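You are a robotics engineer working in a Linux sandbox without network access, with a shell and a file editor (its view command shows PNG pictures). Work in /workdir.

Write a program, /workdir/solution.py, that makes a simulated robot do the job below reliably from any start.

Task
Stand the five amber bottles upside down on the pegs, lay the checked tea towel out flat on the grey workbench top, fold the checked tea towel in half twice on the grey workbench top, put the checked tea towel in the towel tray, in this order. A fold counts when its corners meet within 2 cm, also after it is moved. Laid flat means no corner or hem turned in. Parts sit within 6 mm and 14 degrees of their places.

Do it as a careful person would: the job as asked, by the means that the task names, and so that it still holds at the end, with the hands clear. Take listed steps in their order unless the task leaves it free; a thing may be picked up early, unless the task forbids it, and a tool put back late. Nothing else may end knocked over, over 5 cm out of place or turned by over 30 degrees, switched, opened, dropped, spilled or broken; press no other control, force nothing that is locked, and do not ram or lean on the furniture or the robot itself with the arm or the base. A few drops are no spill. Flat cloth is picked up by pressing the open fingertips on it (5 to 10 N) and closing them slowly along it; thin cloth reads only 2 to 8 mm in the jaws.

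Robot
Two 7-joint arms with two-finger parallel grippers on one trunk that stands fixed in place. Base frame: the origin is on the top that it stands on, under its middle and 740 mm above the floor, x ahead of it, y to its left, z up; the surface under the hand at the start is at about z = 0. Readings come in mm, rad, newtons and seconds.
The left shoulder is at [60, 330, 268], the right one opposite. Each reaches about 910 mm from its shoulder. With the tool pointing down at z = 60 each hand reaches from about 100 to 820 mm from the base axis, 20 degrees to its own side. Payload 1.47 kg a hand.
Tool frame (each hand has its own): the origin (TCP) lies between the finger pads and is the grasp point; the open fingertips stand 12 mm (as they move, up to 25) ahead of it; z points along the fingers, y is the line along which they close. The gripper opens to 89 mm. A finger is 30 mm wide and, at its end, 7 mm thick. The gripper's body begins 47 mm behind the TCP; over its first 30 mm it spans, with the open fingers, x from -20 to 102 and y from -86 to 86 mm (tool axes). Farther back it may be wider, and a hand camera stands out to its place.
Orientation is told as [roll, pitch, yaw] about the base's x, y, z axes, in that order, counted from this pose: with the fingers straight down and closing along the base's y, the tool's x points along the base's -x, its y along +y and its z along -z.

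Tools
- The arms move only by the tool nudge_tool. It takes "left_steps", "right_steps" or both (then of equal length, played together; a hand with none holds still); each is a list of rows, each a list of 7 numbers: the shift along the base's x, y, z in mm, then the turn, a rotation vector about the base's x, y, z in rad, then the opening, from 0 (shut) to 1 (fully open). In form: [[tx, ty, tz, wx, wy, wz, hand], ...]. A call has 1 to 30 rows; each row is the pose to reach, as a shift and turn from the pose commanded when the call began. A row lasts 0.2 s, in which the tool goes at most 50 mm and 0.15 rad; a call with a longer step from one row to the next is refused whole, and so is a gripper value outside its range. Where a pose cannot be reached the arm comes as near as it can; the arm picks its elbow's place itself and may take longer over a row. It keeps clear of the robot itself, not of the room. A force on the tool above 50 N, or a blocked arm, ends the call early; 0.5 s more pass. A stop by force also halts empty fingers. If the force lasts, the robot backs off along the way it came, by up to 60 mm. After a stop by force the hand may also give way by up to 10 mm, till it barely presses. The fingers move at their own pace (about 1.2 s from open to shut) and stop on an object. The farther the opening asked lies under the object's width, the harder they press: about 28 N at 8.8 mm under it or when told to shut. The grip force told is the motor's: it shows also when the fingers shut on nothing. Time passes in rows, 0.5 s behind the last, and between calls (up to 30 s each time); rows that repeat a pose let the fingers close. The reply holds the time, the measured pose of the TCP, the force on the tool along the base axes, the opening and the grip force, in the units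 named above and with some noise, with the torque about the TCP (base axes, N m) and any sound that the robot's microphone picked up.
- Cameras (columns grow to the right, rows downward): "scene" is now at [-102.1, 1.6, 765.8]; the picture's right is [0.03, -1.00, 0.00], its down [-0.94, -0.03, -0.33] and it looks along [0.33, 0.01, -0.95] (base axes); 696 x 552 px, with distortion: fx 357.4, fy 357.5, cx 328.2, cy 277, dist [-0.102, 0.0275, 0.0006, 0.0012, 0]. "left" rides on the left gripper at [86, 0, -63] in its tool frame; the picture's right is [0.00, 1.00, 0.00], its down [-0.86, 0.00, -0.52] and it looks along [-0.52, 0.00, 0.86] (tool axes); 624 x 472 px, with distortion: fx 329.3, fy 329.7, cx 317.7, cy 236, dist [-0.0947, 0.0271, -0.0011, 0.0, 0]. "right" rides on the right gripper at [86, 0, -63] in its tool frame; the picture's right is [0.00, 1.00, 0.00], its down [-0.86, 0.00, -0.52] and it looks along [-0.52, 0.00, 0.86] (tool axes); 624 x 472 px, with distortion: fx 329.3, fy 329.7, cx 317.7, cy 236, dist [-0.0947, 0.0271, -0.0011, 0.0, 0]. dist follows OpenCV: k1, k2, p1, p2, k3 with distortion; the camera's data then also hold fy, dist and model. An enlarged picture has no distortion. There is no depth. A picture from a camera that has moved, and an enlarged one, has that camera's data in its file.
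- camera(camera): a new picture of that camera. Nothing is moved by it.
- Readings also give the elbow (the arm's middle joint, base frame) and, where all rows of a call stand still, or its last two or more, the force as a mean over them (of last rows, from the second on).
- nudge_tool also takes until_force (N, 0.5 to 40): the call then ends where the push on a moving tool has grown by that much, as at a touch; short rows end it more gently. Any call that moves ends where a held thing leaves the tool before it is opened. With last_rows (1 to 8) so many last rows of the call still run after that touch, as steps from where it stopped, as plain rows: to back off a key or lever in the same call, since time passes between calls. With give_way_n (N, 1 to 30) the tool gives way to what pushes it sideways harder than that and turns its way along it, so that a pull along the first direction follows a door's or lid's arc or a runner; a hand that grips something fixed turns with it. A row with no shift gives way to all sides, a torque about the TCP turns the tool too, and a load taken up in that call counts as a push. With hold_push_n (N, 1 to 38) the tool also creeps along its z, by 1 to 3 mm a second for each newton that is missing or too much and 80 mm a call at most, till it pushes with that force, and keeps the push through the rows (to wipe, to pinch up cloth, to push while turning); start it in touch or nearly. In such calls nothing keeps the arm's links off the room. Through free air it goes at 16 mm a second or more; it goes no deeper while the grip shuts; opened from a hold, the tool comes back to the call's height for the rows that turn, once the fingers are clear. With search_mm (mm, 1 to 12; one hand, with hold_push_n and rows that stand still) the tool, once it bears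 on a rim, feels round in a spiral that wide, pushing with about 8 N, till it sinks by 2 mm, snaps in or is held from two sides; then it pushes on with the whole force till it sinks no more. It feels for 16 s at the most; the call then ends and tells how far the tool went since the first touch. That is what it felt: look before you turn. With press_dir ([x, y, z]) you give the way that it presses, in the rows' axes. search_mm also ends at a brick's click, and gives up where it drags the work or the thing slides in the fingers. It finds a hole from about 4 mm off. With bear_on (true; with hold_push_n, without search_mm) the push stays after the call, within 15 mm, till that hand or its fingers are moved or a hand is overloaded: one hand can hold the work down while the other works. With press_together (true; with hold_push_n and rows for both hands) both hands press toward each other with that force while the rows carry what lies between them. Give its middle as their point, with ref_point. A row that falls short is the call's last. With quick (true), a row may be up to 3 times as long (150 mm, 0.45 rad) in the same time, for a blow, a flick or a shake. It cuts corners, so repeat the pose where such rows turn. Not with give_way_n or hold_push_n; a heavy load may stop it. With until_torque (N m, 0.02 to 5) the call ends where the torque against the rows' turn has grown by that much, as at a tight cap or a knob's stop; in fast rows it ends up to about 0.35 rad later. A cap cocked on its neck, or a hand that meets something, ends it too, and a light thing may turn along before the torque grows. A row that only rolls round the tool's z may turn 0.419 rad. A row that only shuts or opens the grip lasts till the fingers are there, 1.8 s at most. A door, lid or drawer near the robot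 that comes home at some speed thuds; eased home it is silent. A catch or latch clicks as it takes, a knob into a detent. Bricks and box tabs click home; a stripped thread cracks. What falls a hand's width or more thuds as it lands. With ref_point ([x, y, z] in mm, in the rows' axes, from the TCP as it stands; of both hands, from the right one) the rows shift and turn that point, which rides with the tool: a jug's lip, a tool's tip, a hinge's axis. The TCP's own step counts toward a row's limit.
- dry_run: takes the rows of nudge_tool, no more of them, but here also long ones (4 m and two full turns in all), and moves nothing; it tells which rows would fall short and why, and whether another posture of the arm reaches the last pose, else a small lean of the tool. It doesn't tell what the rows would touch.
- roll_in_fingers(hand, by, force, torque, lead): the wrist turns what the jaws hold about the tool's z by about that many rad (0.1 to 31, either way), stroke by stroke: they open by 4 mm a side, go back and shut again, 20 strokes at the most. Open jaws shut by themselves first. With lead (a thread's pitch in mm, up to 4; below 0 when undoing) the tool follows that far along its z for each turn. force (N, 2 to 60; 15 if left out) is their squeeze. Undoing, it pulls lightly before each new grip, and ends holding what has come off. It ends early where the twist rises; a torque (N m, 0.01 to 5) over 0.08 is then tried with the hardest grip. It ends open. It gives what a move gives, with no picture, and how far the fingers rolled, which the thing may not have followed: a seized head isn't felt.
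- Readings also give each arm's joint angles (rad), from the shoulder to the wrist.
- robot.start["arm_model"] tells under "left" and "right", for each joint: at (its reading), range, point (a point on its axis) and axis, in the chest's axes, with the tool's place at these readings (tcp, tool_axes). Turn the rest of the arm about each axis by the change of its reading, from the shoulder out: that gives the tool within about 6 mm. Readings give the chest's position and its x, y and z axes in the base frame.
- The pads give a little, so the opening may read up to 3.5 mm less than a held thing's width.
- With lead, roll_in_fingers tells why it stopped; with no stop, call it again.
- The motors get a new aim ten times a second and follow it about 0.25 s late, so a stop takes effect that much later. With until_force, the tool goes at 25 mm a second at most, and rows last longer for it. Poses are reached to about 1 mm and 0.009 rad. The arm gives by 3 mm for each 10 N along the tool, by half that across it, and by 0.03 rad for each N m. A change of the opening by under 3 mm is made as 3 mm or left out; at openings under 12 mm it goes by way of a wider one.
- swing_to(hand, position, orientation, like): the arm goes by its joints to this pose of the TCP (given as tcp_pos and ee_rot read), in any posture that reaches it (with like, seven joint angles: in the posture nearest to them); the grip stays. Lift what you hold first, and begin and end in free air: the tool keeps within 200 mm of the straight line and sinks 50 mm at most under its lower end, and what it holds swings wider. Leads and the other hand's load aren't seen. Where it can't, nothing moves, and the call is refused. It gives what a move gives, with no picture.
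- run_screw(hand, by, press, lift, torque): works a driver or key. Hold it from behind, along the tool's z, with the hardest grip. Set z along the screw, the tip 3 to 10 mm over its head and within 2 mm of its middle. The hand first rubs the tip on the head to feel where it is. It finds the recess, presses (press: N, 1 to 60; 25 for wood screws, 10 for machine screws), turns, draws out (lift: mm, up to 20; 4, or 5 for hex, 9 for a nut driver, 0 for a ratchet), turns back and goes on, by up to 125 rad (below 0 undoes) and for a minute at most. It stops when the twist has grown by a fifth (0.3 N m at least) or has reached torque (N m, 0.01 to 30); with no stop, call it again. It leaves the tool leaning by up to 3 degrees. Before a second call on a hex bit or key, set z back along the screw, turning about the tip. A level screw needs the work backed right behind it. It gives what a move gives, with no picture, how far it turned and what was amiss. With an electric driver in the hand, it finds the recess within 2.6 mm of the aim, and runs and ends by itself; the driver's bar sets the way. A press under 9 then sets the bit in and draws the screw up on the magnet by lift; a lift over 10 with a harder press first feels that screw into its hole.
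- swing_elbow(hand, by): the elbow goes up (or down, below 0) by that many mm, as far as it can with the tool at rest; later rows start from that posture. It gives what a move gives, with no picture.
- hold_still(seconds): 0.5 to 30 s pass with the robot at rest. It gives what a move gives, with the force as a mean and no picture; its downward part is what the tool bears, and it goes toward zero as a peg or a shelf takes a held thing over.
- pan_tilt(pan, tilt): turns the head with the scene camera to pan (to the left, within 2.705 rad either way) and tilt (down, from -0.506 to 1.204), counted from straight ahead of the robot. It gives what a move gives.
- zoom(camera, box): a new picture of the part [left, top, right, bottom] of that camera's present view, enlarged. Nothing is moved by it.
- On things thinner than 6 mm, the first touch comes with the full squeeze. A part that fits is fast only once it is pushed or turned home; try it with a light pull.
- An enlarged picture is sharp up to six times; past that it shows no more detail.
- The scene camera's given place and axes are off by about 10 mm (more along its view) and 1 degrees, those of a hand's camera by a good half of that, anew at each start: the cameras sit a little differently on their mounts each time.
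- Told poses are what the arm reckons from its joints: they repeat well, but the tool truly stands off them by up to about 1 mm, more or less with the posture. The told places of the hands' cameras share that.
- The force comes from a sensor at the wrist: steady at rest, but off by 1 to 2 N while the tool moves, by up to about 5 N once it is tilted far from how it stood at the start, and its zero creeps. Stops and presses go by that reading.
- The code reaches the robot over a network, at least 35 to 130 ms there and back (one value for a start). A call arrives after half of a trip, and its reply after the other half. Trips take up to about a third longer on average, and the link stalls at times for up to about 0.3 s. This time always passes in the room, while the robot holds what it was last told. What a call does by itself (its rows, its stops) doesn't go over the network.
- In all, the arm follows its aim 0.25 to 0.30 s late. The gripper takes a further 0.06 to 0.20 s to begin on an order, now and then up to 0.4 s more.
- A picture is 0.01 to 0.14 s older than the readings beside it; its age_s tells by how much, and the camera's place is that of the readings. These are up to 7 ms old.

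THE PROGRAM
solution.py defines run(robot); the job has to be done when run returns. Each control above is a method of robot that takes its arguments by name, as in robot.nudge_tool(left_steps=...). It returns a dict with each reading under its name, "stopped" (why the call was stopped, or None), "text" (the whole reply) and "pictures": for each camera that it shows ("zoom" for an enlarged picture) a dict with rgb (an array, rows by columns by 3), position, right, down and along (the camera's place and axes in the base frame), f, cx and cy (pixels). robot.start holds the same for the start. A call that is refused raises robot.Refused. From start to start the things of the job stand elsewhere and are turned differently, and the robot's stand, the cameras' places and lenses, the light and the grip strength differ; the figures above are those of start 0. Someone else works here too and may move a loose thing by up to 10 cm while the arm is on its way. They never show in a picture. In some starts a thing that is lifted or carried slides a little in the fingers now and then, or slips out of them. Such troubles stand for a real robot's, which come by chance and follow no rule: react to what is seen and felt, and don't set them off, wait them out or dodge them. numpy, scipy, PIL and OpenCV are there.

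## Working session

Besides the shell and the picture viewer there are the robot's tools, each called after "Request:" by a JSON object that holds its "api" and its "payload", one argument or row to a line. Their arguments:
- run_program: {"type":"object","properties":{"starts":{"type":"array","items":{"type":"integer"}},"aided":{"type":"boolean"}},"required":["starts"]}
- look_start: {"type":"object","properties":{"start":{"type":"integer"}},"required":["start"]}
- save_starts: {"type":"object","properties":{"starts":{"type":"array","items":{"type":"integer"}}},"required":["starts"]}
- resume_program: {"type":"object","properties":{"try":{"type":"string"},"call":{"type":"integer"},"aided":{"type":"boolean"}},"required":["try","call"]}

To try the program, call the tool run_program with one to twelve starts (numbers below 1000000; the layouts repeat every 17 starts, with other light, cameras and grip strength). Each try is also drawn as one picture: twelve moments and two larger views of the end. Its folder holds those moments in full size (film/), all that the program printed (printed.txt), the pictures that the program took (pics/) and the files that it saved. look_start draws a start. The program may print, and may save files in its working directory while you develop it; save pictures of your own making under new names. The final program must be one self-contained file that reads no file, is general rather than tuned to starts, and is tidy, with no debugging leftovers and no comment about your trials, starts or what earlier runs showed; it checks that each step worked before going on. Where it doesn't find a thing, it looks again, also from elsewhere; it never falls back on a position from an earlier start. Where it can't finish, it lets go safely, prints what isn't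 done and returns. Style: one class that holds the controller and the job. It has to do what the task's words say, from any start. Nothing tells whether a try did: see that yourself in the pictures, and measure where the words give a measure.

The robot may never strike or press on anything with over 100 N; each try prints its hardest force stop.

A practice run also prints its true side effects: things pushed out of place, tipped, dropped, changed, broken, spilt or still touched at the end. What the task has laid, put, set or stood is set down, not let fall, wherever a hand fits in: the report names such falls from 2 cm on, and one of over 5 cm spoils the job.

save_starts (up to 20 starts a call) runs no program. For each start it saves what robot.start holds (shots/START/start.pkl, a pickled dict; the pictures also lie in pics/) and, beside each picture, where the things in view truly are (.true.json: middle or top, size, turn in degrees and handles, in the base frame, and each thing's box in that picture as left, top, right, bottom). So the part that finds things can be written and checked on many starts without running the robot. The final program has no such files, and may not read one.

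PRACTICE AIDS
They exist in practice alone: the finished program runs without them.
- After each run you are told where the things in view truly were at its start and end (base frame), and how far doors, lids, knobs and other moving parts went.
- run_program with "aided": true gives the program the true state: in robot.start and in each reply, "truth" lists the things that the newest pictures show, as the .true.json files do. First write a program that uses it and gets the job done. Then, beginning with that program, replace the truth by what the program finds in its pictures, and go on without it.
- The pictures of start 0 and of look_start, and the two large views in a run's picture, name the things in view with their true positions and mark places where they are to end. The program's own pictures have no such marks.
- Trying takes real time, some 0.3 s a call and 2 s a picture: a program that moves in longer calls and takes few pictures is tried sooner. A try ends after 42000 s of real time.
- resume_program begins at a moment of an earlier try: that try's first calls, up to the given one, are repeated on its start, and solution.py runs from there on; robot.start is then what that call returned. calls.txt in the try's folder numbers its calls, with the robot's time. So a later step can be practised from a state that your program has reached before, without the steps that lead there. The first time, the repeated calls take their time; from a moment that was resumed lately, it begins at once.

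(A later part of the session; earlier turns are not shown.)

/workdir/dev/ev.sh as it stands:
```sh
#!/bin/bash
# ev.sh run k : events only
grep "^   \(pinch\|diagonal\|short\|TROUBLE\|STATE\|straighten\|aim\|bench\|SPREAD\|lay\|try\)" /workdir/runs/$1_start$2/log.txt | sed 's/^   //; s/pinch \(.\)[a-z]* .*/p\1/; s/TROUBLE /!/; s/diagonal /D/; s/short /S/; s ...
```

View /tmp/a.png

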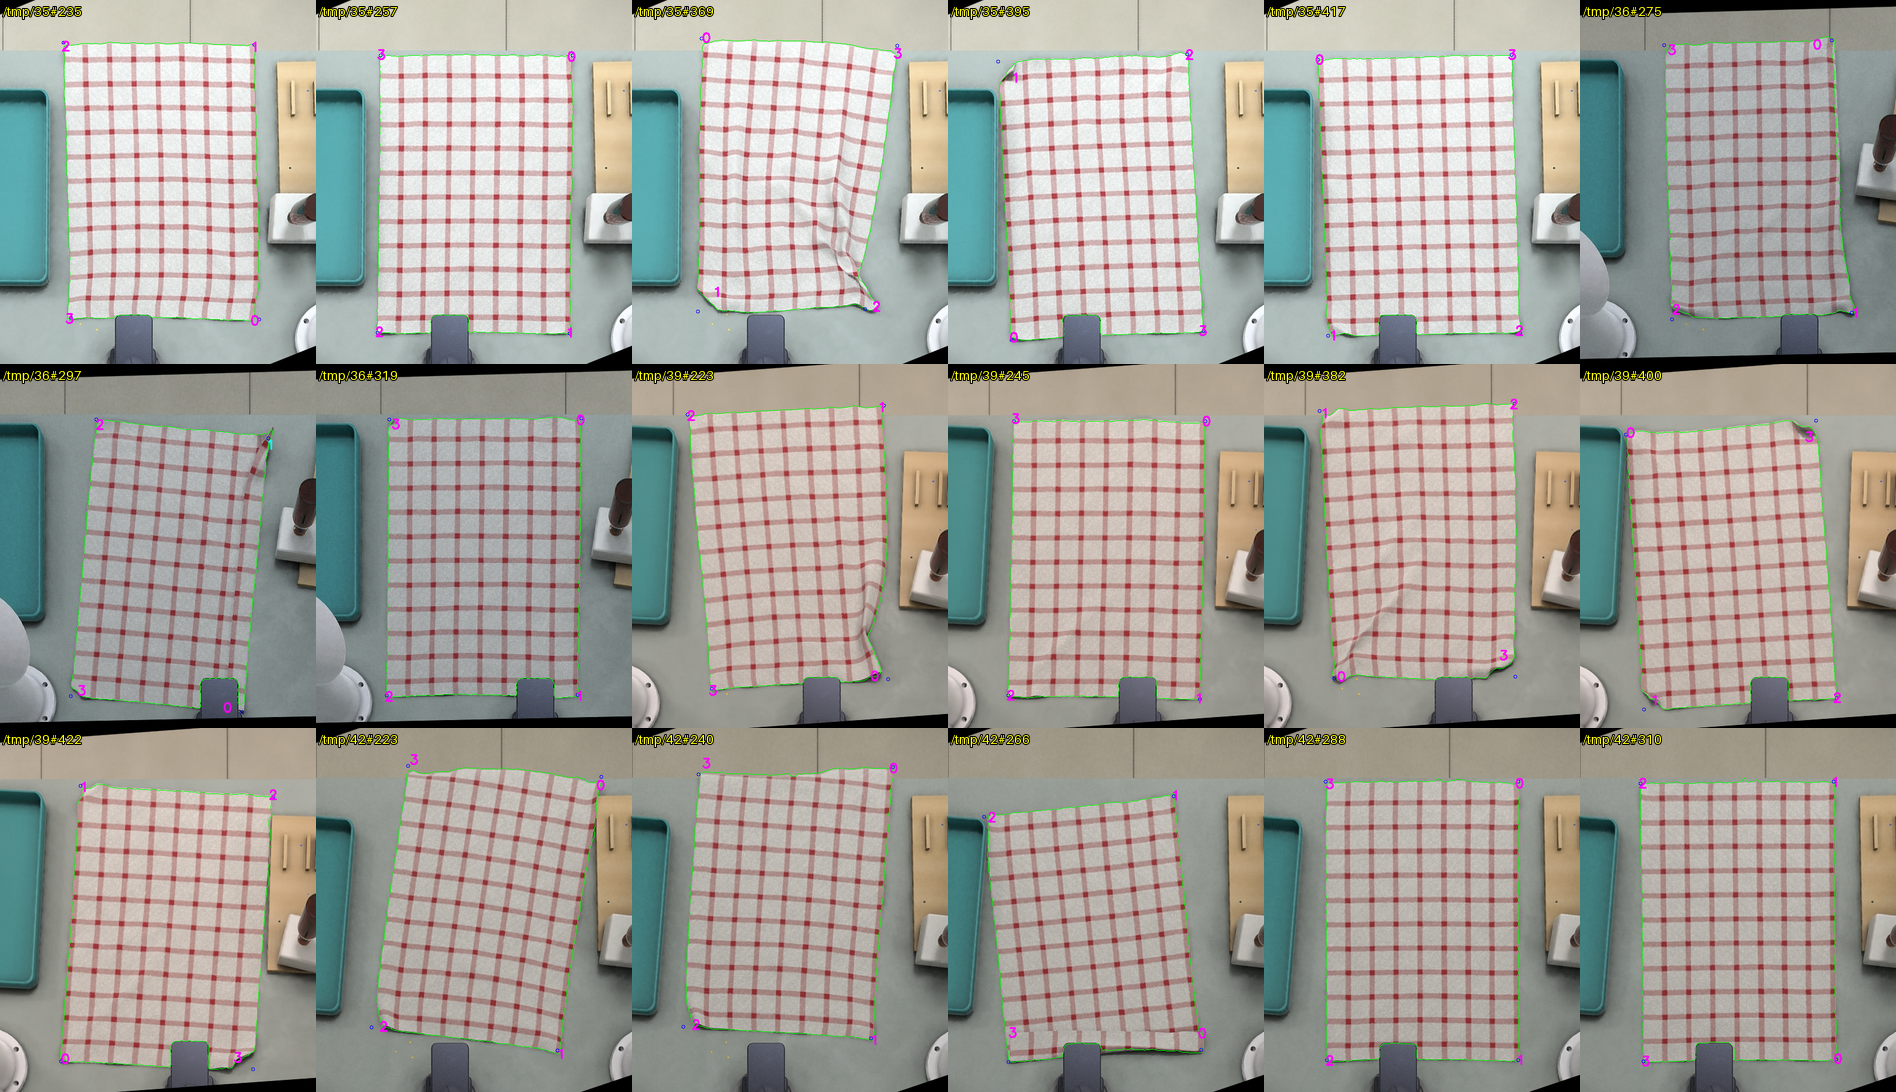

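```bash
cd /workdir && for k in 34 35 36 37 38 39 40 42 43 47 49; do echo "== $k $(grep -m1 '^   bias' runs/025_start$k/log.txt) $(grep -m1 '^   bench' runs/025_start$k/log.txt)"; awk '/^   state/{s=$0} /^   T /{t=$0} /^   P turned/{print "  pre " t; print "  " s; print $0; f=1} f&&/^   STATE/{print "  post" t; print "  " s; f=0}' runs/025_start$k/log.txt | cut -c1-190; done
```

```text
== 34    bias 1    bench 535.6 (np.float64(-144.0), np.float64(211.7308925184184)) 33.87
  pre    T [[70, -123, 1], [527, -118, 8], [524, 190, 10], [70, 192, 1]] 1.0 spread 552.3
     state 2 [[70, -123], [533, -118], [527, 198], [71, 194]] [462.4, 316.2, 456.3, 317.8] [1.2000000476837158, -0.0, 2.700000047683716, 0.800000011920929]
   P turned [[515, 149, 12], [506, 163, 14], [197, 152, 30], [200, 142, 23]] [221, 158, 229] 2.8 [499, 161, 226] 2.8
  post   T [[520, 135, 1], [514, 142, 10], [204, 130, 13], [204, 129, 1]] 0.51 spread 316.3
     state 3 [[204, -89], [523, -81], [519, 146], [198, 136]] [319.7, 227.1, 321.3, 224.9] [4.900000095367432, 0.30000001192092896, 1.2999999523162842, 8.100000381469727]
== 35    bias 1    bench 535.6 (np.float64(-219.03452570369447), np.float64(134.92668841699125)) -42.05
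  pre    T [[524, -201, 9], [69, -199, 2], [70, 115, 5], [527, 112, 3]] 1.0 spread 553.6
     state 2 [[70, -200], [528, -205], [528, 112], [70, 116]] [457.6, 316.5, 458.0, 316.1] [0.800000011920929, 1.899999976158142, 0.30000001192092896, 1.100000023841858]
   P turned [[198, -174, 31], [200, -155, 24], [514, -153, 16], [505, -178, 13]] [498, -171, 226] 2.8 [220, -167, 229] 2.4
  post   T [[200, -137, 12], [204, -133, 2], [518, -141, 2], [514, -150, 8]] 0.51 spread 318.2
     state 3 [[197, -142], [520, -152], [523, 76], [207, 85]] [324.1, 228.7, 315.8, 227.4] [7.599999904632568, 2.4000000953674316, -2.299999952316284, 3.0]
  pre    T [[519, 128, 1], [64, 105, 1], [72, -201, 11], [527, -189, 1]] 1.0 spread 555.1
     state 2 [[71, -204], [529, -190], [520, 129], [65, 112]] [458.1, 319.0, 455.4, 315.7] [2.4000000953674316, 2.5, 1.7000000476837158, 4.900000095367432]
   P turned [[510, -161, 16], [495, -168, 19], [197, -137, 33], [198, -150, 25]] [500, -170, 226] 2.8 [219, -167, 228] 2.8
  post   T [[514, -148, 7], [501, -142, 13], [194, -124, 1], [200, -142, 1]] 0.51 spread 321.0
     state 3 [[195, -143], [526, -153], [524, 75], [207, 86]] [331.4, 228.0, 317.5, 229.4] [5.599999904632568, 5.5, -1.100000023841858, 3.0]
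== 36    bias 4    bench 535.6 (np.float64(-89.51906474833228), np.float64(285.07684967804425)) 101.48
  pre    T [[525, -73, 4], [70, -72, 1], [69, 242, 1], [518, 231, 10]] 1.0 spread 554.2
     state 2 [[73, -70], [531, -76], [527, 241], [73, 244]] [457.8, 316.6, 454.4, 313.9] [-0.800000011920929, 5.699999809265137, 4.5, 0.10000000149011612]
   P turned [[516, 229, 34], [488, 236, 1], [178, 204, 35], [215, 237, 37]] [217, 226, 231] 2.8 [499, 235, 227] 2.8
  post   T [[528, 190, 5], [499, 215, 7], [185, 183, 4], [223, 189, 12]] 0.52 spread 343.1
     state 3 [[208, -28], [528, -17], [530, 219], [185, 189]] [320.0, 235.4, 347.2, 217.4] [5.900000095367432, -1.2999999523162842, 26.200000762939453, 5.699999809265137]
== 37    bias 4    bench 535.6 (np.float64(-115.0), np.float64(272.78495824490915)) 76.5
  pre    T [[71, -79, 6], [527, -80, 4], [524, 230, 8], [71, 232, 1]] 1.0 spread 552.5
     state 2 [[73, -81], [528, -79], [531, 235], [72, 234]] [454.6, 314.4, 458.9, 315.6] [0.800000011920929, 0.6000000238418579, 4.099999904632568, 1.600000023841858]
   P turned [[508, 182, 19], [493, 214, 17], [185, 207, 48], [197, 197, 27]] [219, 202, 230] 2.9 [498, 208, 227] 2.9
  post   T [[517, 175, 1], [502, 183, 7], [191, 157, 5], [201, 165, 3]] 0.52 spread 326.5
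     state 3 [[207, -59], [521, -44], [519, 186], [186, 165]] [313.6, 229.6, 333.7, 224.8] [1.2999999523162842, 0.699999988079071, 10.899999618530273, 9.399999618530273]
  pre    T [[527, 224, 3], [75, 234, 8], [68, -75, 5], [523, -86, 1]] 1.0 spread 550.6
     state 2 [[72, -77], [525, -87], [532, 228], [76, 235]] [452.7, 315.6, 456.4, 311.8] [-0.5, 2.0999999046325684, 4.099999904632568, -0.20000000298023224]
   P turned [[193, 196, 36], [198, 191, 29], [510, 193, 17], [501, 214, 15]] [220, 200, 231] 2.9 [498, 209, 227] 2.4
  post   T [[197, 162, 4], [199, 163, 1], [516, 178, 1], [509, 184, 5]] 0.51 spread 319.4
     state 3 [[209, -57], [524, -42], [518, 187], [195, 168]] [314.4, 229.1, 323.6, 225.3] [3.4000000953674316, -1.2000000476837158, 6.099999904632568, 6.400000095367432]
== 38    bias 1    bench 530.6 (np.float64(-43.946012806140544), np.float64(294.6043707027758)) 111.0
== 39    bias 1    bench 534.6 (np.float64(-126.0), np.float64(237.3801208351711)) 55.69
  pre    T [[523, -109, 2], [66, -97, 1], [71, 213, 7], [527, 205, 2]] 0.99 spread 555.0
     state 2 [[66, -100], [525, -109], [526, 207], [72, 215]] [459.4, 315.8, 454.5, 315.2] [2.5999999046325684, 3.4000000953674316, 0.699999988079071, -0.800000011920929]
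   P turned [[510, 196, 19], [505, 175, 14], [193, 154, 32], [200, 184, 25]] [218, 181, 230] 2.9 [498, 186, 227] 2.3
  post   T [[518, 162, 3], [510, 157, 1], [194, 136, 1], [203, 160, 4]] 0.51 spread 325.0
     state 3 [[204, -70], [523, -61], [517, 165], [195, 161]] [318.8, 226.0, 322.3, 231.4] [2.5, -3.0999999046325684, 2.4000000953674316, 6.300000190734863]
== 40    bias 1    bench 535.6 (np.float64(-67.63200386865947), np.float64(283.86387083425984)) 102.37
  pre    T [[68, -56, 1], [525, -58, 10], [525, 252, 7], [71, 256, 1]] 1.0 spread 552.1
     state 2 [[72, -57], [529, -57], [529, 258], [73, 260]] [456.9, 315.5, 456.3, 316.7] [0.30000001192092896, -0.6000000238418579, 2.4000000953674316, 2.4000000953674316]
   P turned [[508, 226, 15], [498, 241, 15], [189, 231, 36], [195, 224, 29]] [216, 228, 231] 2.5 [500, 235, 226] 2.8
  post   T [[514, 202, 2], [506, 209, 11], [196, 185, 9], [198, 183, 3]] 0.5 spread 318.5
     state 3 [[208, -27], [520, -16], [514, 214], [191, 191]] [312.1, 230.5, 323.4, 218.9] [2.4000000953674316, 0.699999988079071, 2.9000000953674316, 8.699999809265137]
== 42    bias 1    bench 536.6 (np.float64(-240.0), np.float64(152.5247625822336)) -43.74
  pre    T [[72, -206, 1], [528, -202, 1], [526, 115, 1], [68, 110, 1]] 1.0 spread 556.0
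     state 2 [[72, -204], [535, -201], [537, 118], [69, 112]] [462.8, 318.8, 468.0, 315.7] [0.10000000149011612, 0.699999988079071, 9.300000190734863, 0.5]
   P turned [[192, -154, 30], [195, -154, 23], [510, -161, 15], [507, -156, 15]] [499, -173, 226] 2.4 [221, -169, 229] 2.4
  post   T [[199, -125, 1], [202, -148, 1], [519, -151, 4], [515, -139, 2]] 0.52 spread 321.1
     state 3 [[200, -149], [527, -151], [521, 74], [207, 86]] [326.6, 225.2, 314.2, 235.2] [4.5, 2.9000000953674316, -1.7000000476837158, 2.200000047683716]
== 43    bias 4    bench 536.6 (np.float64(-150.0), np.float64(289.41412084808826)) 59.0
== 47    bias 4    bench 536.6 (np.float64(85.8896357324953), np.float64(299.5585069528461)) 111.0
== 49    bias 1 
```

```bash
cd /workdir && for k in 34 35 36 37 38 39 40 42 43 47; do echo "== $k"; awk '/^   T /{t=$0} /^   push/{print $0 "  " t} /^   STATE/{print $0}' runs/025_start$k/log.txt | cut -c1-150 | sed 's/spread.*//' ; done
```

```text
== 34
   STATE 1
   push [13.73, 9.67] 0.0     T [[541, -129, 1], [88, -108, 1], [103, 196, 1], [545, 183, 3]] 0.99 
   push [14.4, 14.36] 0.0     T [[546, -127, 1], [91, -111, 1], [102, 195, 1], [546, 183, 3]] 0.98 
   STATE 2
   STATE 3
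   push [-14.62, -13.55] 0.0     T [[520, 135, 1], [514, 142, 10], [204, 130, 13], [204, 129, 1]] 0.51 
   push [16.4, 18.43] 0.0     T [[550, 135, 1], [544, 142, 10], [233, 133, 13], [233, 131, 1]] 0.51 
   STATE 4
   push [-34.08, -46.76] 7.28     T [[339, 129, 6], [336, 135, 4], [343, 135, 3], [344, 131, 1]] 0.27 
   push [21.4, 18.96] 0.0     T [[392, 130, 6], [387, 136, 4], [394, 136, 3], [396, 132, 1]] 0.27 
   STATE 5
== 35
   STATE 1
   push [10.92, 9.4] 0.0     T [[89, -200, 1], [540, -200, 4], [541, 111, 3], [92, 105, 1]] 0.99 
   push [12.86, 12.41] 0.0     T [[93, -202, 1], [545, -199, 4], [544, 110, 5], [92, 105, 1]] 0.99 
   STATE 2
   STATE 3
   push [-13.27, -13.61] 0.0     T [[200, -137, 12], [204, -133, 2], [518, -141, 2], [514, -150, 8]] 0.51 
   push [16.4, 13.4] 0.0     T [[226, -135, 12], [228, -131, 2], [544, -142, 2], [540, -150, 8]] 0.51 
   STATE 4
   push [-49.6, -39.14] -11.15     T [[336, -139, 4], [338, -133, 2], [336, -130, 7], [332, -137, 5]] 0.26 
   push [19.4, 23.74] 0.0     T [[394, -145, 4], [395, -140, 2], [395, -137, 7], [389, -144, 5]] 0.26 
   STATE 0
   STATE 1
   push [16.76, 2.01] 3.68     T [[555, 97, -12], [136, 79, 1], [112, -183, 20], [529, -218, 1]] 0.9 
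   push [21.12, 12.4] 0.0     T [[552, 103, -12], [136, 79, 1], [105, -171, 17], [543, -212, 0]] 0.96 
   push [16.4, 13.45] 0.0     T [[552, 105, -12], [136, 79, 1], [105, -174, 18], [546, -210, -1]] 0.97 
   STATE 1
   push [-22.0, -6.31] -9.11     T [[61, 111, 13], [489, 108, 19], [527, -178, 1], [72, -200, 5]] 0.99 
   push [14.83, 15.75] 0.0     T [[96, 124, 13], [524, 97, 19], [545, -188, -2], [92, -188, 5]] 0.99 
   STATE 2
   STATE 0
== 36
   STATE 0
   STATE 1
   push [9.89, 22.28] 5.42     T [[544, -28, 0], [102, -92, 1], [107, 204, 1], [535, 211, 12]] 0.9 
   push [14.62, 15.44] 3.85     T [[541, -26, 1], [100, -88, 1], [102, 209, 1], [539, 213, 12]] 0.89 
   STATE 1
   push [-9.6, -32.16] 29.06     T [[51, -12, 12], [484, -83, 41], [517, 198, 12], [79, 228, 1]] 0.91 
   push [16.4, 11.45] 0.0     T [[96, -21, 12], [527, -66, 25], [541, 228, 12], [93, 229, 1]] 0.92 
   STATE 2
   STATE 0
   STATE 0
== 37
   STATE 0
   STATE 1
   push [4.4, 9.09] 0.0     T [[540, -80, 1], [106, -16, 1], [112, 211, 1], [537, 228, 4]] 0.9 
   push [13.4, 14.5] 0.0     T [[545, -79, 1], [104, -27, 1], [106, 219, 1], [547, 226, 4]] 0.93 
   STATE 2
   STATE 0
   STATE 1
   push [-67.6, 7.35] -42.89     T [[149, 193, 36], [457, 276, 1], [541, -12, 0], [99, -22, 1]] 0.75 
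   push [9.35, 15.13] 0.0     T [[112, 245, 23], [542, 233, 0], [546, -60, -4], [104, -24, 1]] 0.89 
   push [11.4, 15.4] 0.0     T [[113, 247, 22], [548, 232, -3], [546, -61, -4], [104, -24, 1]] 0.9 
   STATE 2
   STATE 3
   push [-16.6, -13.6] 0.0     T [[197, 162, 4], [199, 163, 1], [516, 178, 1], [509, 184, 5]] 0.51 
   push [17.07, 16.4] 0.0     T [[229, 169, 4], [232, 170, 1], [547, 177, -1], [541, 183, 6]] 0.51 
   STATE 4
   push [-33.6, -39.6] 4.38     T [[336, 169, 2], [340, 170, 1], [337, 167, 13], [337, 172, 9]] 0.27 
   push [21.28, 18.4] 0.0     T [[389, 171, 2], [393, 172, 1], [391, 169, 12], [390, 173, 8]] 0.26 
   STATE 0
== 38
   STATE 0
   STATE 0
== 39
   STATE 1
   push [3.0, 13.45] 0.0     T [[103, -83, 1], [546, -95, 4], [532, 219, 1], [79, 183, 1]] 0.95 
   push [13.51, 16.3] 0.0     T [[105, -83, 1], [548, -95, 4], [545, 216, 0], [89, 195, 1]] 0.96 
   STATE 2
   STATE 3
   push [-16.11, -11.6] 0.0     T [[518, 162, 3], [510, 157, 1], [194, 136, 1], [203, 160, 4]] 0.51 
   push [17.19, 17.4] 0.0     T [[550, 160, 3], [542, 156, 1], [225, 144, 1], [234, 168, 4]] 0.52 
   STATE 0
   STATE 0
   STATE 1
   push [10.84, 18.4] 0.0     T [[102, 189, 20], [536, 216, 1], [551, -95, 5], [137, -78, 1]] 0.95 
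   STATE 1
   push [-25.6, -16.03] -13.99     T [[504, 233, 1], [63, 193, 19], [67, -107, 1], [497, -61, 25]] 1.0 
   push [16.28, 17.56] 0.0     T [[544, 218, -1], [103, 193, 19], [97, -106, 1], [529, -75, 25]] 0.99 
   STATE 1
   push [-8.11, -26.6] 20.52     T [[72, 209, 14], [520, 178, 1], [507, -133, 1], [74, -75, 1]] 1.0 
   push [19.52, 16.71] 0.0     T [[93, 201, 14], [541, 196, 1], [550, -110, 1], [96, -107, 1]] 1.0 
== 40
   STATE 1
   push [16.4, 12.25] 20.51     T [[545, -89, 2], [92, -74, 1], [101, 229, 1], [547, 224, 5]] 0.98 
   push [14.7, 17.39] 0.0     T [[552, -67, 1], [100, -72, 1], [99, 229, 1], [545, 244, 6]] 0.98 
   STATE 2
   STATE 3
   push [-20.6, -14.6] 0.0     T [[514, 202, 2], [506, 209, 11], [196, 185, 9], [198, 183, 3]] 0.5 
   push [17.39, 19.4] 0.0     T [[550, 200, 2], [542, 207, 11], [232, 197, 8], [234, 195, 3]] 0.51 
   STATE 4
   push [-32.6, -49.6] 16.88     T [[338, 187, 10], [337, 194, 6], [344, 194, 4], [346, 192, 2]] 0.27 
   push [25.09, 20.25] 0.0     T [[390, 196, 10], [388, 203, 6], [394, 203, 4], [397, 201, 2]] 0.26 
   push [19.56, 20.4] 0.0     T [[386, 194, 10], [383, 200, 6], [390, 201, 4], [393, 199, 2]] 0.27 
   STATE 0
   STATE 0
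   STATE 0
   STATE 0
== 42
   STATE 1
   push [8.64, -0.6] 38.08     T [[523, -250, 8], [80, -185, 1], [125, 107, 1], [565, 57, -20]] 0.97 
   push [10.4, 15.26] 0.0     T [[546, -212, 4], [103, -181, 1], [128, 113, 1], [563, 97, -28]] 0.97 
   STATE 1
   push [9.39, 16.3] 0.0     T [[551, -212, -2], [103, -181, 1], [128, 113, 1], [559, 96, -30]] 0.96 
   push [9.34, 14.59] 0.0     T [[549, -215, -2], [104, -179, 1], [132, 118, 1], [557, 94, -36]] 0.96 
   push [8.22, 14.4] 0.5     T [[550, -217, -3], [106, -175, 1], [138, 122, 1], [554, 92, -44]] 0.95 
   STATE 1
   push [-60.08, -31.6] -33.03     T [[114, -200, 10], [506, -156, 7], [470, 146, 12], [115, 112, 5]] 0.91 
   push [14.55, 16.7] 0.0     T [[156, -198, 10], [550, -193, 6], [546, 111, 8], [190, 112, 5]] 0.91 
   STATE 1
   push [-1.07, -7.6] 0.0     T [[526, -202, 1], [70, -204, 2], [69, 110, 1], [525, 110, 3]] 1.0 
   push [12.96, 15.4] 0.0     T [[548, -200, 1], [92, -211, 2], [85, 103, 1], [542, 110, 3]] 1.0 
   STATE 2
   STATE 3
   push [-11.6, -10.09] 0.0     T [[199, -125, 1], [202, -148, 1], [519, -151, 4], [515, -139, 2]] 0.52 
   push [15.41, 18.11] 0.0     T [[225, -126, 1], [230, -148, 1], [547, -149, 5], [542, -138, 2]] 0.52 
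   STATE 4
   push [-36.79, -39.49] -2.37     T [[329, -122, 1], [336, -142, 2], [327, -141, 1], [337, -131, 7]] 0.27 
   push [17.17, 25.35] -7.24     T [[390, -125, 1], [398, -145, 2], [389, -144, 1], [402, -131, 7]] 0.26 
   push [20.41, 21.61] -2.14     T [[386, -125, 1], [393, -146, 2], [384, -144, 1], [398, -132, 7]] 0.26 
   STATE 5
== 43
   STATE 0
   STATE 0
   STATE 0
   STATE 0
== 47
   STATE 0
   STATE 0
   STATE 0
   STATE 0
   STATE 0
   STATE 0
   STATE 0
   STATE 0
   STATE 0
```

```bash
cd /workdir && for k in 34 35 37 39 40 42; do echo "== $k"; awk '/^   STATE 3/{f=1} f&&/^   (T|P|aim|STATE)/{print $0} /^   STATE [05]/{f=0}' runs/025_start$k/log.txt | cut -c1-170 | head -24; done
```

```text
== 34
   STATE 3
   T [[550, 135, 1], [544, 142, 10], [233, 133, 13], [233, 131, 1]] 0.51 spread 317.2
   P above [[550, 135, 1], [544, 142, 10], [233, 133, 13], [233, 131, 1]] [537, 110, 47] 80.0 [539, -47, 51] 80.4
   P gripped [[535, 135, 40], [533, 143, 40], [241, 130, 13], [241, 128, 1]] [530, 113, 31] 2.8 [531, -52, 34] 2.8
   T [[559, 134, 153], [558, 142, 152], [341, 133, 13], [341, 130, 1]] 0.37 spread 265.8
   aim [336.0, 334.95] -8.61
   P over [[350, 126, 29], [349, 134, 27], [345, 133, 13], [344, 131, 1]] [353, 103, 18] 2.8 [350, -58, 22] 2.8
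   T [[339, 129, 6], [336, 135, 4], [343, 135, 3], [344, 131, 1]] 0.27 spread 9.4
   STATE 4
   T [[392, 130, 6], [387, 136, 4], [394, 136, 3], [396, 132, 1]] 0.27 spread 10.3
   P above [[392, 130, 6], [387, 136, 4], [394, 136, 3], [396, 132, 1]] [537, 102, 47] 80.0 [539, -56, 50] 80.0
   P gripped [[406, 136, 6], [396, 140, 4], [402, 140, 3], [404, 136, 1]] [531, 107, 31] 5.2 [532, -61, 36] 10.8
   P hang3 [[241, 448, 54], [244, 449, 40], [245, 452, 46], [253, 448, 43]] [254, 419, 187] 4.8 [255, 254, 191] 10.4
   P down [[291, 450, 13], [282, 454, 8], [288, 454, 6], [295, 451, 5]] [418, 419, 22] 4.8 [417, 255, 26] 10.4
   T [[291, 451, 13], [282, 454, 7], [288, 454, 6], [295, 451, 5]] 0.27 spread 13.5
   STATE 5
== 35
   STATE 3
   T [[226, -135, 12], [228, -131, 2], [544, -142, 2], [540, -150, 8]] 0.51 spread 318.2
   P above [[226, -135, 12], [228, -131, 2], [544, -142, 2], [540, -150, 8]] [536, 45, 47] 79.7 [539, -112, 50] 79.9
   P gripped [[231, -134, 12], [232, -130, 2], [533, -142, 34], [530, -149, 38]] [530, 47, 32] 2.8 [532, -116, 33] 2.4
   T [[332, -136, 12], [333, -132, 2], [559, -140, 148], [553, -148, 150]] 0.37 spread 269.2
   aim [333.03, 331.25] 12.29
   P over [[336, -138, 8], [338, -132, 2], [347, -128, 22], [341, -135, 20]] [350, 58, 18] 2.8 [347, -103, 21] 2.4
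   T [[336, -139, 4], [338, -133, 2], [336, -130, 7], [332, -137, 5]] 0.26 spread 9.5
   STATE 4
   T [[394, -145, 4], [395, -140, 2], [395, -137, 7], [389, -144, 5]] 0.26 spread 9.4
   P above [[394, -145, 4], [395, -140, 2], [395, -137, 7], [389, -144, 5]] [538, 50, 47] 79.9 [539, -108, 50] 80.4
   P gripped [[397, -143, 4], [399, -137, 2], [408, -138, 9], [392, -140, 5]] [530, 54, 32] 11.2 [532, -114, 35] 11.6
   P hang3 [[235, 244, 7], [229, 156, 40], [207, 152, 58], [225, 254, 6]] [227, 344, 187] 11.2 [226, 178, 191] 11.6
   P down [[233, 247, 5], [256, 160, 6], [270, 149, 8], [224, 259, 6]] [391, 345, 23] 11.2 [392, 178, 26] 11.6
   T [[233, 247, 5], [256, 160, 6], [270, 149, 8], [224, 259, 6]] 0.3 spread 119.2
   STATE 0
== 37
   STATE 3
   T [[229, 169, 4], [232, 170, 1], [547, 177, -1], [541, 183, 6]] 0.51 spread 318.1
   P above [[229, 169, 4], [232, 170, 1], [547, 177, -1], [541, 183, 6]] [537, 147, 46] 80.4 [539, -10, 51] 79.7
   P gripped [[236, 168, 4], [238, 169, 1], [535, 179, 37], [533, 184, 37]] [531, 150, 30] 2.4 [532, -14, 34] 2.4
   T [[335, 169, 4], [337, 169, 1], [559, 177, 150], [557, 182, 148]] 0.37 spread 267.5
   aim [334.04, 338.44] -10.52
   P over [[336, 168, 4], [340, 170, 1], [349, 167, 26], [347, 172, 23]] [350, 139, 18] 2.4 [355, -23, 22] 2.4
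   T [[336, 169, 2], [340, 170, 1], [337, 167, 13], [337, 172, 9]] 0.27 spread 12.7
   STATE 4
   T [[389, 171, 2], [393, 172, 1], [391, 169, 12], [390, 173, 8]] 0.26 spread 11.6
   P above [[389, 171, 2], [393, 172, 1], [391, 169, 12], [390, 173, 8]] [537, 141, 47] 79.9 [540, -16, 50] 79.7
   P gripped [[399, 172, 2], [403, 173, 1], [412, 176, 11], [400, 175, 9]] [530, 144, 31] 4.8 [532, -20, 34] 12.7
   P hang3 [[244, 511, 43], [253, 508, 42], [234, 517, 70], [233, 505, 44]] [247, 480, 187] 4.8 [251, 319, 191] 12.7
   P down [[282, 507, 5], [311, 493, 5], [297, 518, 11], [278, 511, 13]] [413, 483, 22] 4.8 [415, 322, 25] 12.7
   T [[282, 507, 5], [311, 493, 5], [296, 518, 11], [277, 511, 14]] 0.27 spread 39.5
   STATE 0
== 39
   STATE 3
   T [[550, 160, 3], [542, 156, 1], [225, 144, 1], [234, 168, 4]] 0.52 spread 325.4
   P above [[550, 160, 3], [542, 156, 1], [225, 144, 1], [234, 168, 4]] [537, 127, 47] 79.9 [538, -30, 50] 79.6
   P gripped [[538, 161, 47], [533, 157, 37], [232, 143, 1], [242, 165, 4]] [529, 130, 31] 2.9 [531, -35, 34] 2.3
   T [[558, 161, 160], [559, 156, 149], [330, 146, 1], [340, 167, 3]] 0.37 spread 278.4
   aim [329.14, 331.73] 5.04
   P over [[341, 165, 35], [344, 161, 26], [323, 147, 1], [333, 169, 4]] [345, 134, 18] 2.3 [348, -29, 21] 2.3
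   T [[317, 165, 1], [333, 161, 6], [323, 147, 1], [333, 169, 1]] 0.27 spread 24.2
   STATE 0
== 40
   STATE 3
   T [[550, 200, 2], [542, 207, 11], [232, 197, 8], [234, 195, 3]] 0.51 spread 318.1
   P above [[550, 200, 2], [542, 207, 11], [232, 197, 8], [234, 195, 3]] [537, 173, 46] 80.3 [540, 16, 49] 79.7
   P gripped [[537, 200, 40], [530, 207, 42], [239, 192, 8], [241, 190, 3]] [531, 176, 30] 2.8 [532, 11, 32] 2.8
   T [[559, 201, 154], [550, 207, 152], [338, 193, 8], [340, 191, 3]] 0.37 spread 266.2
   aim [337.03, 337.03] -14.56
   P over [[351, 185, 31], [346, 193, 23], [345, 194, 8], [346, 192, 3]] [353, 161, 18] 2.8 [352, -2, 22] 2.8
   T [[338, 187, 10], [337, 194, 6], [344, 194, 4], [346, 192, 2]] 0.27 spread 12.4
   STATE 4
   T [[390, 196, 10], [388, 203, 6], [394, 203, 4], [397, 201, 2]] 0.26 spread 11.7
   T [[386, 194, 10], [383, 200, 6], [390, 201, 4], [393, 199, 2]] 0.27 spread 11.7
   P above [[386, 194, 10], [383, 200, 6], [390, 201, 4], [393, 199, 2]] [537, 174, 47] 80.0 [539, 17, 50] 80.0
   P gripped [[396, 195, 9], [389, 199, 6], [395, 200, 4], [398, 198, 2]] [530, 178, 31] 5.9 [532, 12, 35] 10.8
   P hang3 [[214, 511, 47], [217, 513, 37], [219, 515, 41], [223, 511, 40]] [235, 492, 187] 5.6 [236, 328, 191] 10.8
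   P down [[258, 512, 11], [252, 515, 9], [264, 513, 6], [266, 514, 5]] [400, 494, 22] 5.6 [401, 329, 25] 10.8
   T [[258, 512, 11], [252, 515, 9], [264, 513, 6], [266, 514, 5]] 0.26 spread 14.6
   STATE 0
== 42
   STATE 3
   T [[225, -126, 1], [230, -148, 1], [547, -149, 5], [542, -138, 2]] 0.52 spread 322.8
   P above [[225, -126, 1], [230, -148, 1], [547, -149, 5], [542, -138, 2]] [538, 46, 46] 79.5 [539, -112, 49] 80.1
   P gripped [[229, -118, 1], [235, -139, 2], [534, -150, 38], [533, -139, 31]] [531, 49, 31] 2.7 [533, -116, 32] 2.1
   T [[329, -121, 1], [336, -142, 2], [559, -149, 152], [560, -138, 146]] 0.38 spread 276.6
   aim [336.99, 329.02] 7.49
   P over [[329, -121, 1], [336, -142, 2], [342, -141, 26], [345, -130, 22]] [353, 56, 18] 2.7 [345, -108, 21] 2.1
   T [[329, -122, 1], [336, -142, 2], [327, -141, 1], [337, -131, 7]] 0.27 spread 21.2
   STATE 4
   T [[390, -125, 1], [398, -145, 2], [389, -144, 1], [402, -131, 7]] 0.26 spread 21.6
   T [[386, -125, 1], [393, -146, 2], [384, -144, 1], [398, -132, 7]] 0.26 spread 22.2
   P above [[386, -125, 1], [393, -146, 2], [384, -144, 1], [398, -132, 7]] [538, 53, 46] 80.1 [540, -105, 49] 79.5
   P gripped [[396, -129, 1], [404, -149, 1], [399, -145, 2], [418, -133, 6]] [532, 54, 31] 3.6 [533, -108, 33] 4.8
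   P hang3 [[211, 195, 37], [209, 177, 47], [202, 185, 44], [204, 197, 64]] [240, 377, 187] 3.6 [227, 217, 191] 4.8
   P down [[262, 188, 5], [257, 173, 7], [253, 177, 7], [272, 187, 11]] [404, 364, 22] 3.6 [392, 204, 25] 4.8
   T [[262, 189, 5], [256, 173, 7], [252, 177, 7], [271, 187, 11]] 0.27 spread 21.8
   STATE 5
```

```bash
cd /workdir && cat dev/mont.py | head -20; python3 dev/mont.py /tmp/a.png 6 320 $(for k in $(seq 0 16); do echo shots/$k/pics/000_scene.png; done)
```

```text
import sys
from PIL import Image, ImageDraw
out, cols, w = sys.argv[1], int(sys.argv[2]), int(sys.argv[3]); fs = sys.argv[4:]
ims = [Image.open(f).convert('RGB') for f in fs]
ims = [i.resize((w, int(i.height * w / i.width)), Image.LANCZOS) for i in ims]
h = max(i.height for i in ims); rows = (len(ims) + cols - 1) // cols
M = Image.new('RGB', (w * cols, h * rows))
for k, (i, f) in enumerate(zip(ims, fs)):
    ImageDraw.Draw(i).text((3, 3), '/'.join(f.split('/')[-3:]).replace('pics/', '').replace('runs/', '').replace('.png', ''), fill='yellow', font_size=13, stroke_width=1, stroke_fill='black'); M.paste(i, ((k % cols) * w, (k // cols) * h))
M.save(out)
```

View /tmp/a.png

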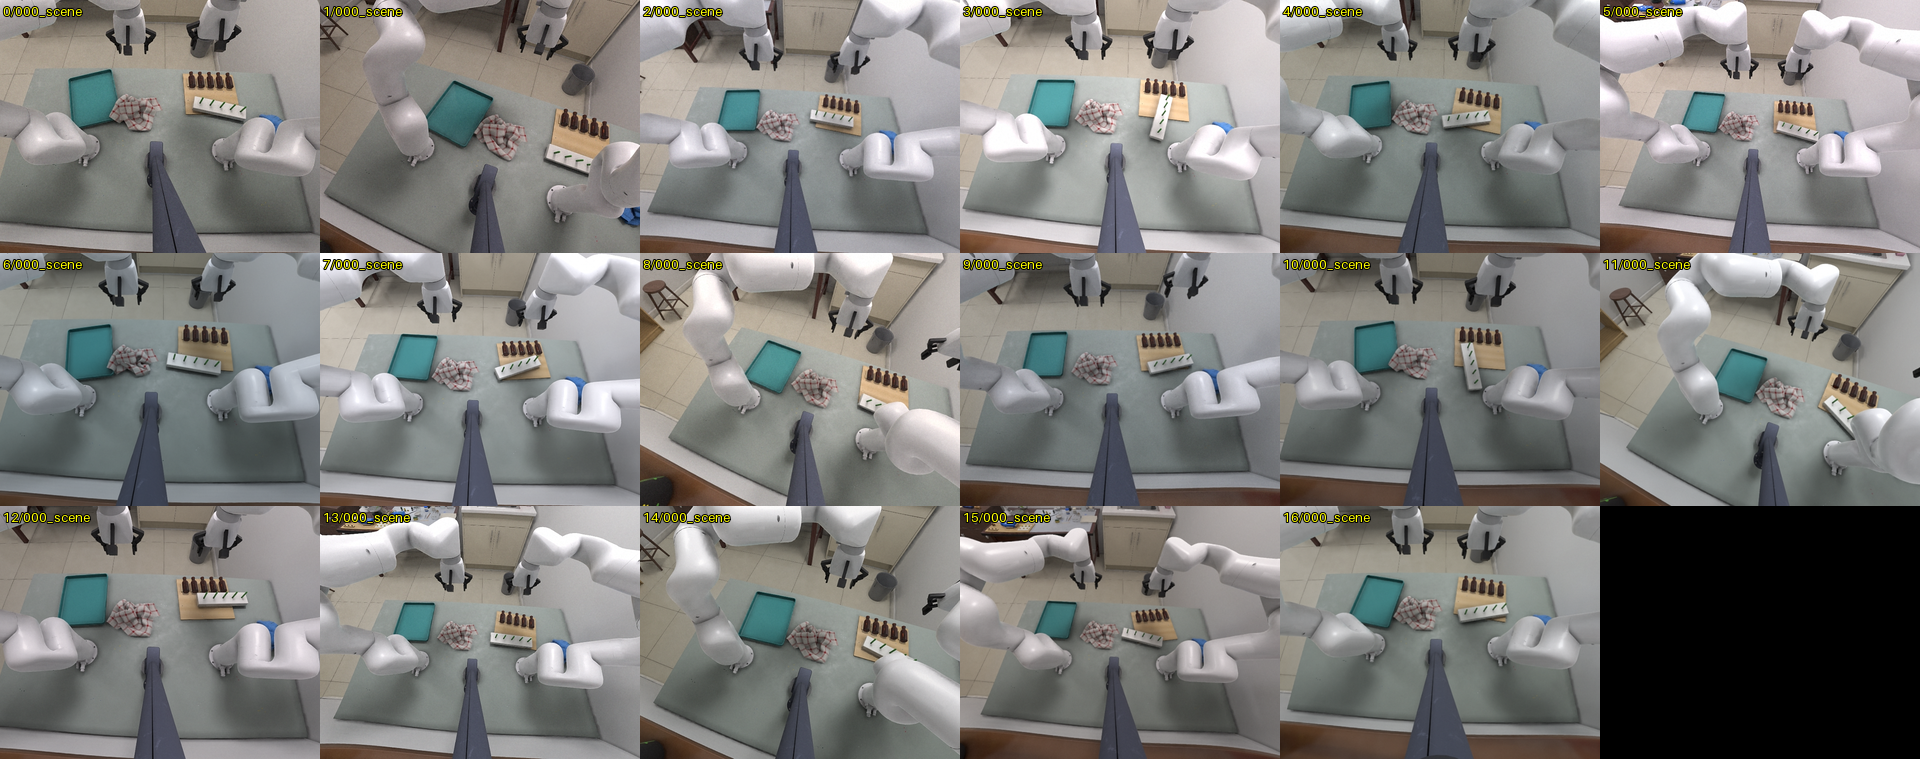

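```bash
cd /workdir && python3 dev/lays.py 025 34 35 36 37 38 39 40 42 43 47 2>&1 | cut -c1-150; for k in 34 35 36 37 38 39 40 42 43 47; do echo -n "$k: "; dev/ev.sh 025 $k 22; done
```

```text
34 199 D440 l off  3 d0.7 len253 y 137 r off 73                   prig s246 S1
35 219 D469 l off  1 d0.7 len238 y  94 r off 17 d0.5 len236 y -46 plef s264 S1
35 353 D466 l off  8 d0.9 len244 y  99 r off 24 d2.6 len177 y -65 prig s206 S1
36 206 D480 l off  2 d0.4 len230 y 102 r off  7 d0.5 len225 y -51 prig
36 223 D445 l off 11 d0.3 len241 y 150 r off 20                   prig s256 S0
36 259 D493 l off  4 d0.6 len272 y  81 r off  6                   prig s261 S1
36 374 D503 l off  7 d3.9 len254 y  84 r off  4 d0.8 len242 y -76 plef Tthe S0
36 411 D407 l off  4 d0.3 len236 y 111 r off 37                   prig
36 428 D472 l off  5 d0.2 len241 y 144 r off 10 d2.1 len188 y -56
37 189 D426 l off 18 d0.8 len213 y 161 r off100                   prig s190 S0
37 225 D485 l off  1 d0.3 len251 y  96 r off  3                   prig s223 S1
37 315 D497 l off  9 d0.4 len237 y 113 r off  4 d0.7 len247 y -54 prig s215 S1
38 213 D455 l off 11 d0.4 len241 y  85 r off  4 d0.9 len220 y -53 prig
38 230 D482 l off 10 d3.0 len183 y 171 r off  3 d0.5 len265 y -21 plef s226 Tsto S0
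38 268 D455 l off  2 d0.8 len262 y  74 r off 10                   prig
38 285 D489 l off  3                   r off  5 d0.3 len257 y -16 plef
38 304 D468 l off  8 d0.9 len231 y 115 r off  7 d0.1 len255 y -35 plef s224 Tsto S0
38 360 D518 l off 21                   r off  1                   plef
38 376 D487 l off 12                   r off  1                   prig
38 392 D506 l off 13                   r off 14                   plef
39 190 D425 l off  9 d1.0 len204 y 169 r off 99                   prig
39 207 D482 l off  9 d1.1 len204 y 155 r off 27 d1.2 len207 y -55 plef s215 S1
39 349 D498 l off  6 d3.4 len203 y 116 r off  7 d0.7 len252 y -56 plef
39 366 D465 l off 28 d4.9 len200 y 137 r off  7 d0.5 len250 y -13 plef s223 S1
40 290 D444 l off  2 d0.4 len248 y 133 r off 79                   prig s245 S1
40 462 D424 l off 12                   r off 70                   prig
40 478 D461 l off 13                   r off 23 d2.9 len178 y -69 plef s183 S0
42 207 D495 l off  3 d0.6 len252 y  99 r off  8 d0.4 len230 y -49 prig s248 S1
43 227 D371 l off 40 d8.6 len270 y -47 r off102                   prig
43 243 D415 l off 41                   r off  2 d1.8 len181 y-107 plef s176 S0
43 279 D456 l off  2                   r off 38 d3.2 len171 y -97 plef s176 S0
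43 315 D455 l off 43                   r off  9 d2.3 len165 y-112 plef s190 S0
43 351 D381 l off 22                   r off 38                   prig
43 367 D407 l off 22 d2.6 len162 y 199 r off 39                   prig
43 384 D407 l off 23 d1.8 len187 y 180 r off 50                   prig s185 S0
43 420 D455 l off 17 d1.5 len258 y  81 r off 25                   prig
47 373 D409 l off  5 d2.1 len176 y 172 r off 97                   prig
47 390 D484 l off  6 d2.3 len178 y 174 r off 13 d0.6 len250 y -22 plef s253 S0
34: bench 535.6 (np.float6 pr pl D440 lay [0.5, 9.0] pr S246 =1 =2 =3 aim [336.0, 334.95] -8 =4 =5 
35: bench 535.6 (np.float6 pr pr pr pl D469 lay [0.75, 0.61] pl S264 =1 =2 =3 aim [333.03, 331.25] 1 =4 =0 pl pr D330 pl D466 lay [1.3, 2.33] pr S206 =1 =1 =2 =0 
36: bench 535.6 (np.float6 pr pr pl D480 lay [0.4, 0.62] pr D445 lay [0.5, 9.0] pr S256 =0 pr pl D493 lay [0.75, 9.0] pr S261 =1 =1 =2 =0 pr pl D307 pr D503 lay [3.69, 0.91] pl !the towel slipped out =0 pr pl D407 lay [0.17, 9.0] pr D472 lay [0.16, 2.34] 
37: bench 535.6 (np.float6 pr pl D426 lay [0.84, 9.0] pr S190 =0 pr pl D485 lay [0.87, 9.0] pr S223 =1 =2 =0 pr pl D301 pr D497 lay [0.43, 0.7] pr S215 =1 =2 =3 aim [334.04, 338.44] - =4 =0 
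38: bench 530.6 (np.float6 pr pr pr pl D455 lay [0.58, 0.8] pr D482 lay [2.67, 0.56] pl S226 !stopped in row 21 (ri =0 pr pl D455 lay [0.89, 9.0] pr D489 lay [9.0, 0.26] pl D468 lay [1.27, 0.17] pl S224 !stopped in row 23 (ri =0 pr pl D320 pr D518 lay [9, 9] pl D487 lay [9, 9] pr D506 lay [9, 9] pl D499 
39: bench 534.6 (np.float6 pr pl D425 lay [1.07, 2.9] pr D482 lay [1.3, 1.23] pl S215 =1 =2 =3 aim [329.14, 331.73] 5 =0 pr !no trailing corner wa =0 pr pl D248 pr D498 lay [3.05, 0.75] pl D465 lay [5.28, 0.6] pl S223 =1 =1 =1 
40: bench 535.6 (np.float6 pr pl D444 lay [0.51, 9.0] pr S245 =1 =2 =3 aim [337.03, 337.03] - =4 =0 pl !a pose was out of rea =0 pl !no trailing corner wa =0 pr pl D424 lay [9, 9] pr D461 lay [9.0, 2.77] pl S183 =0 pr pl D415 
42: straighten bench 536.6 (np.float6 pr pr pl D495 lay [0.37, 0.53] pr S248 =1 !the towel's edge was  =1 =1 =1 =2 =3 aim [336.99, 329.02] 7 =4 =5 
43: bench 536.6 (np.float6 pr pl D371 lay [6.39, 9.0] pr D415 lay [9.0, 1.79] pl S176 =0 pr pl D456 lay [9.0, 3.09] pl S176 =0 pr pl D455 lay [9.0, 2.07] pl S190 =0 pr pl D381 lay [9, 9] pr D407 lay [2.6, 9.0] pr D407 lay [1.85, 9.0] pr S185 =0 pr pl D455 lay [1.38, 9.0] pr 
47: !the pegs were not fou bench 536.6 (np.float6 pr pl D409 lay [1.98, 9.0] pr D484 lay [2.1, 0.43] pl S253 =0 pr !it found no way there =0 pr !it found no way there =0 pr !it found no way there =0 pr !it found no way there =0 pr !it found no way there =0 pr !it found no way there =0 pr !it found no way there =0 pr !it found no way there =0 
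```

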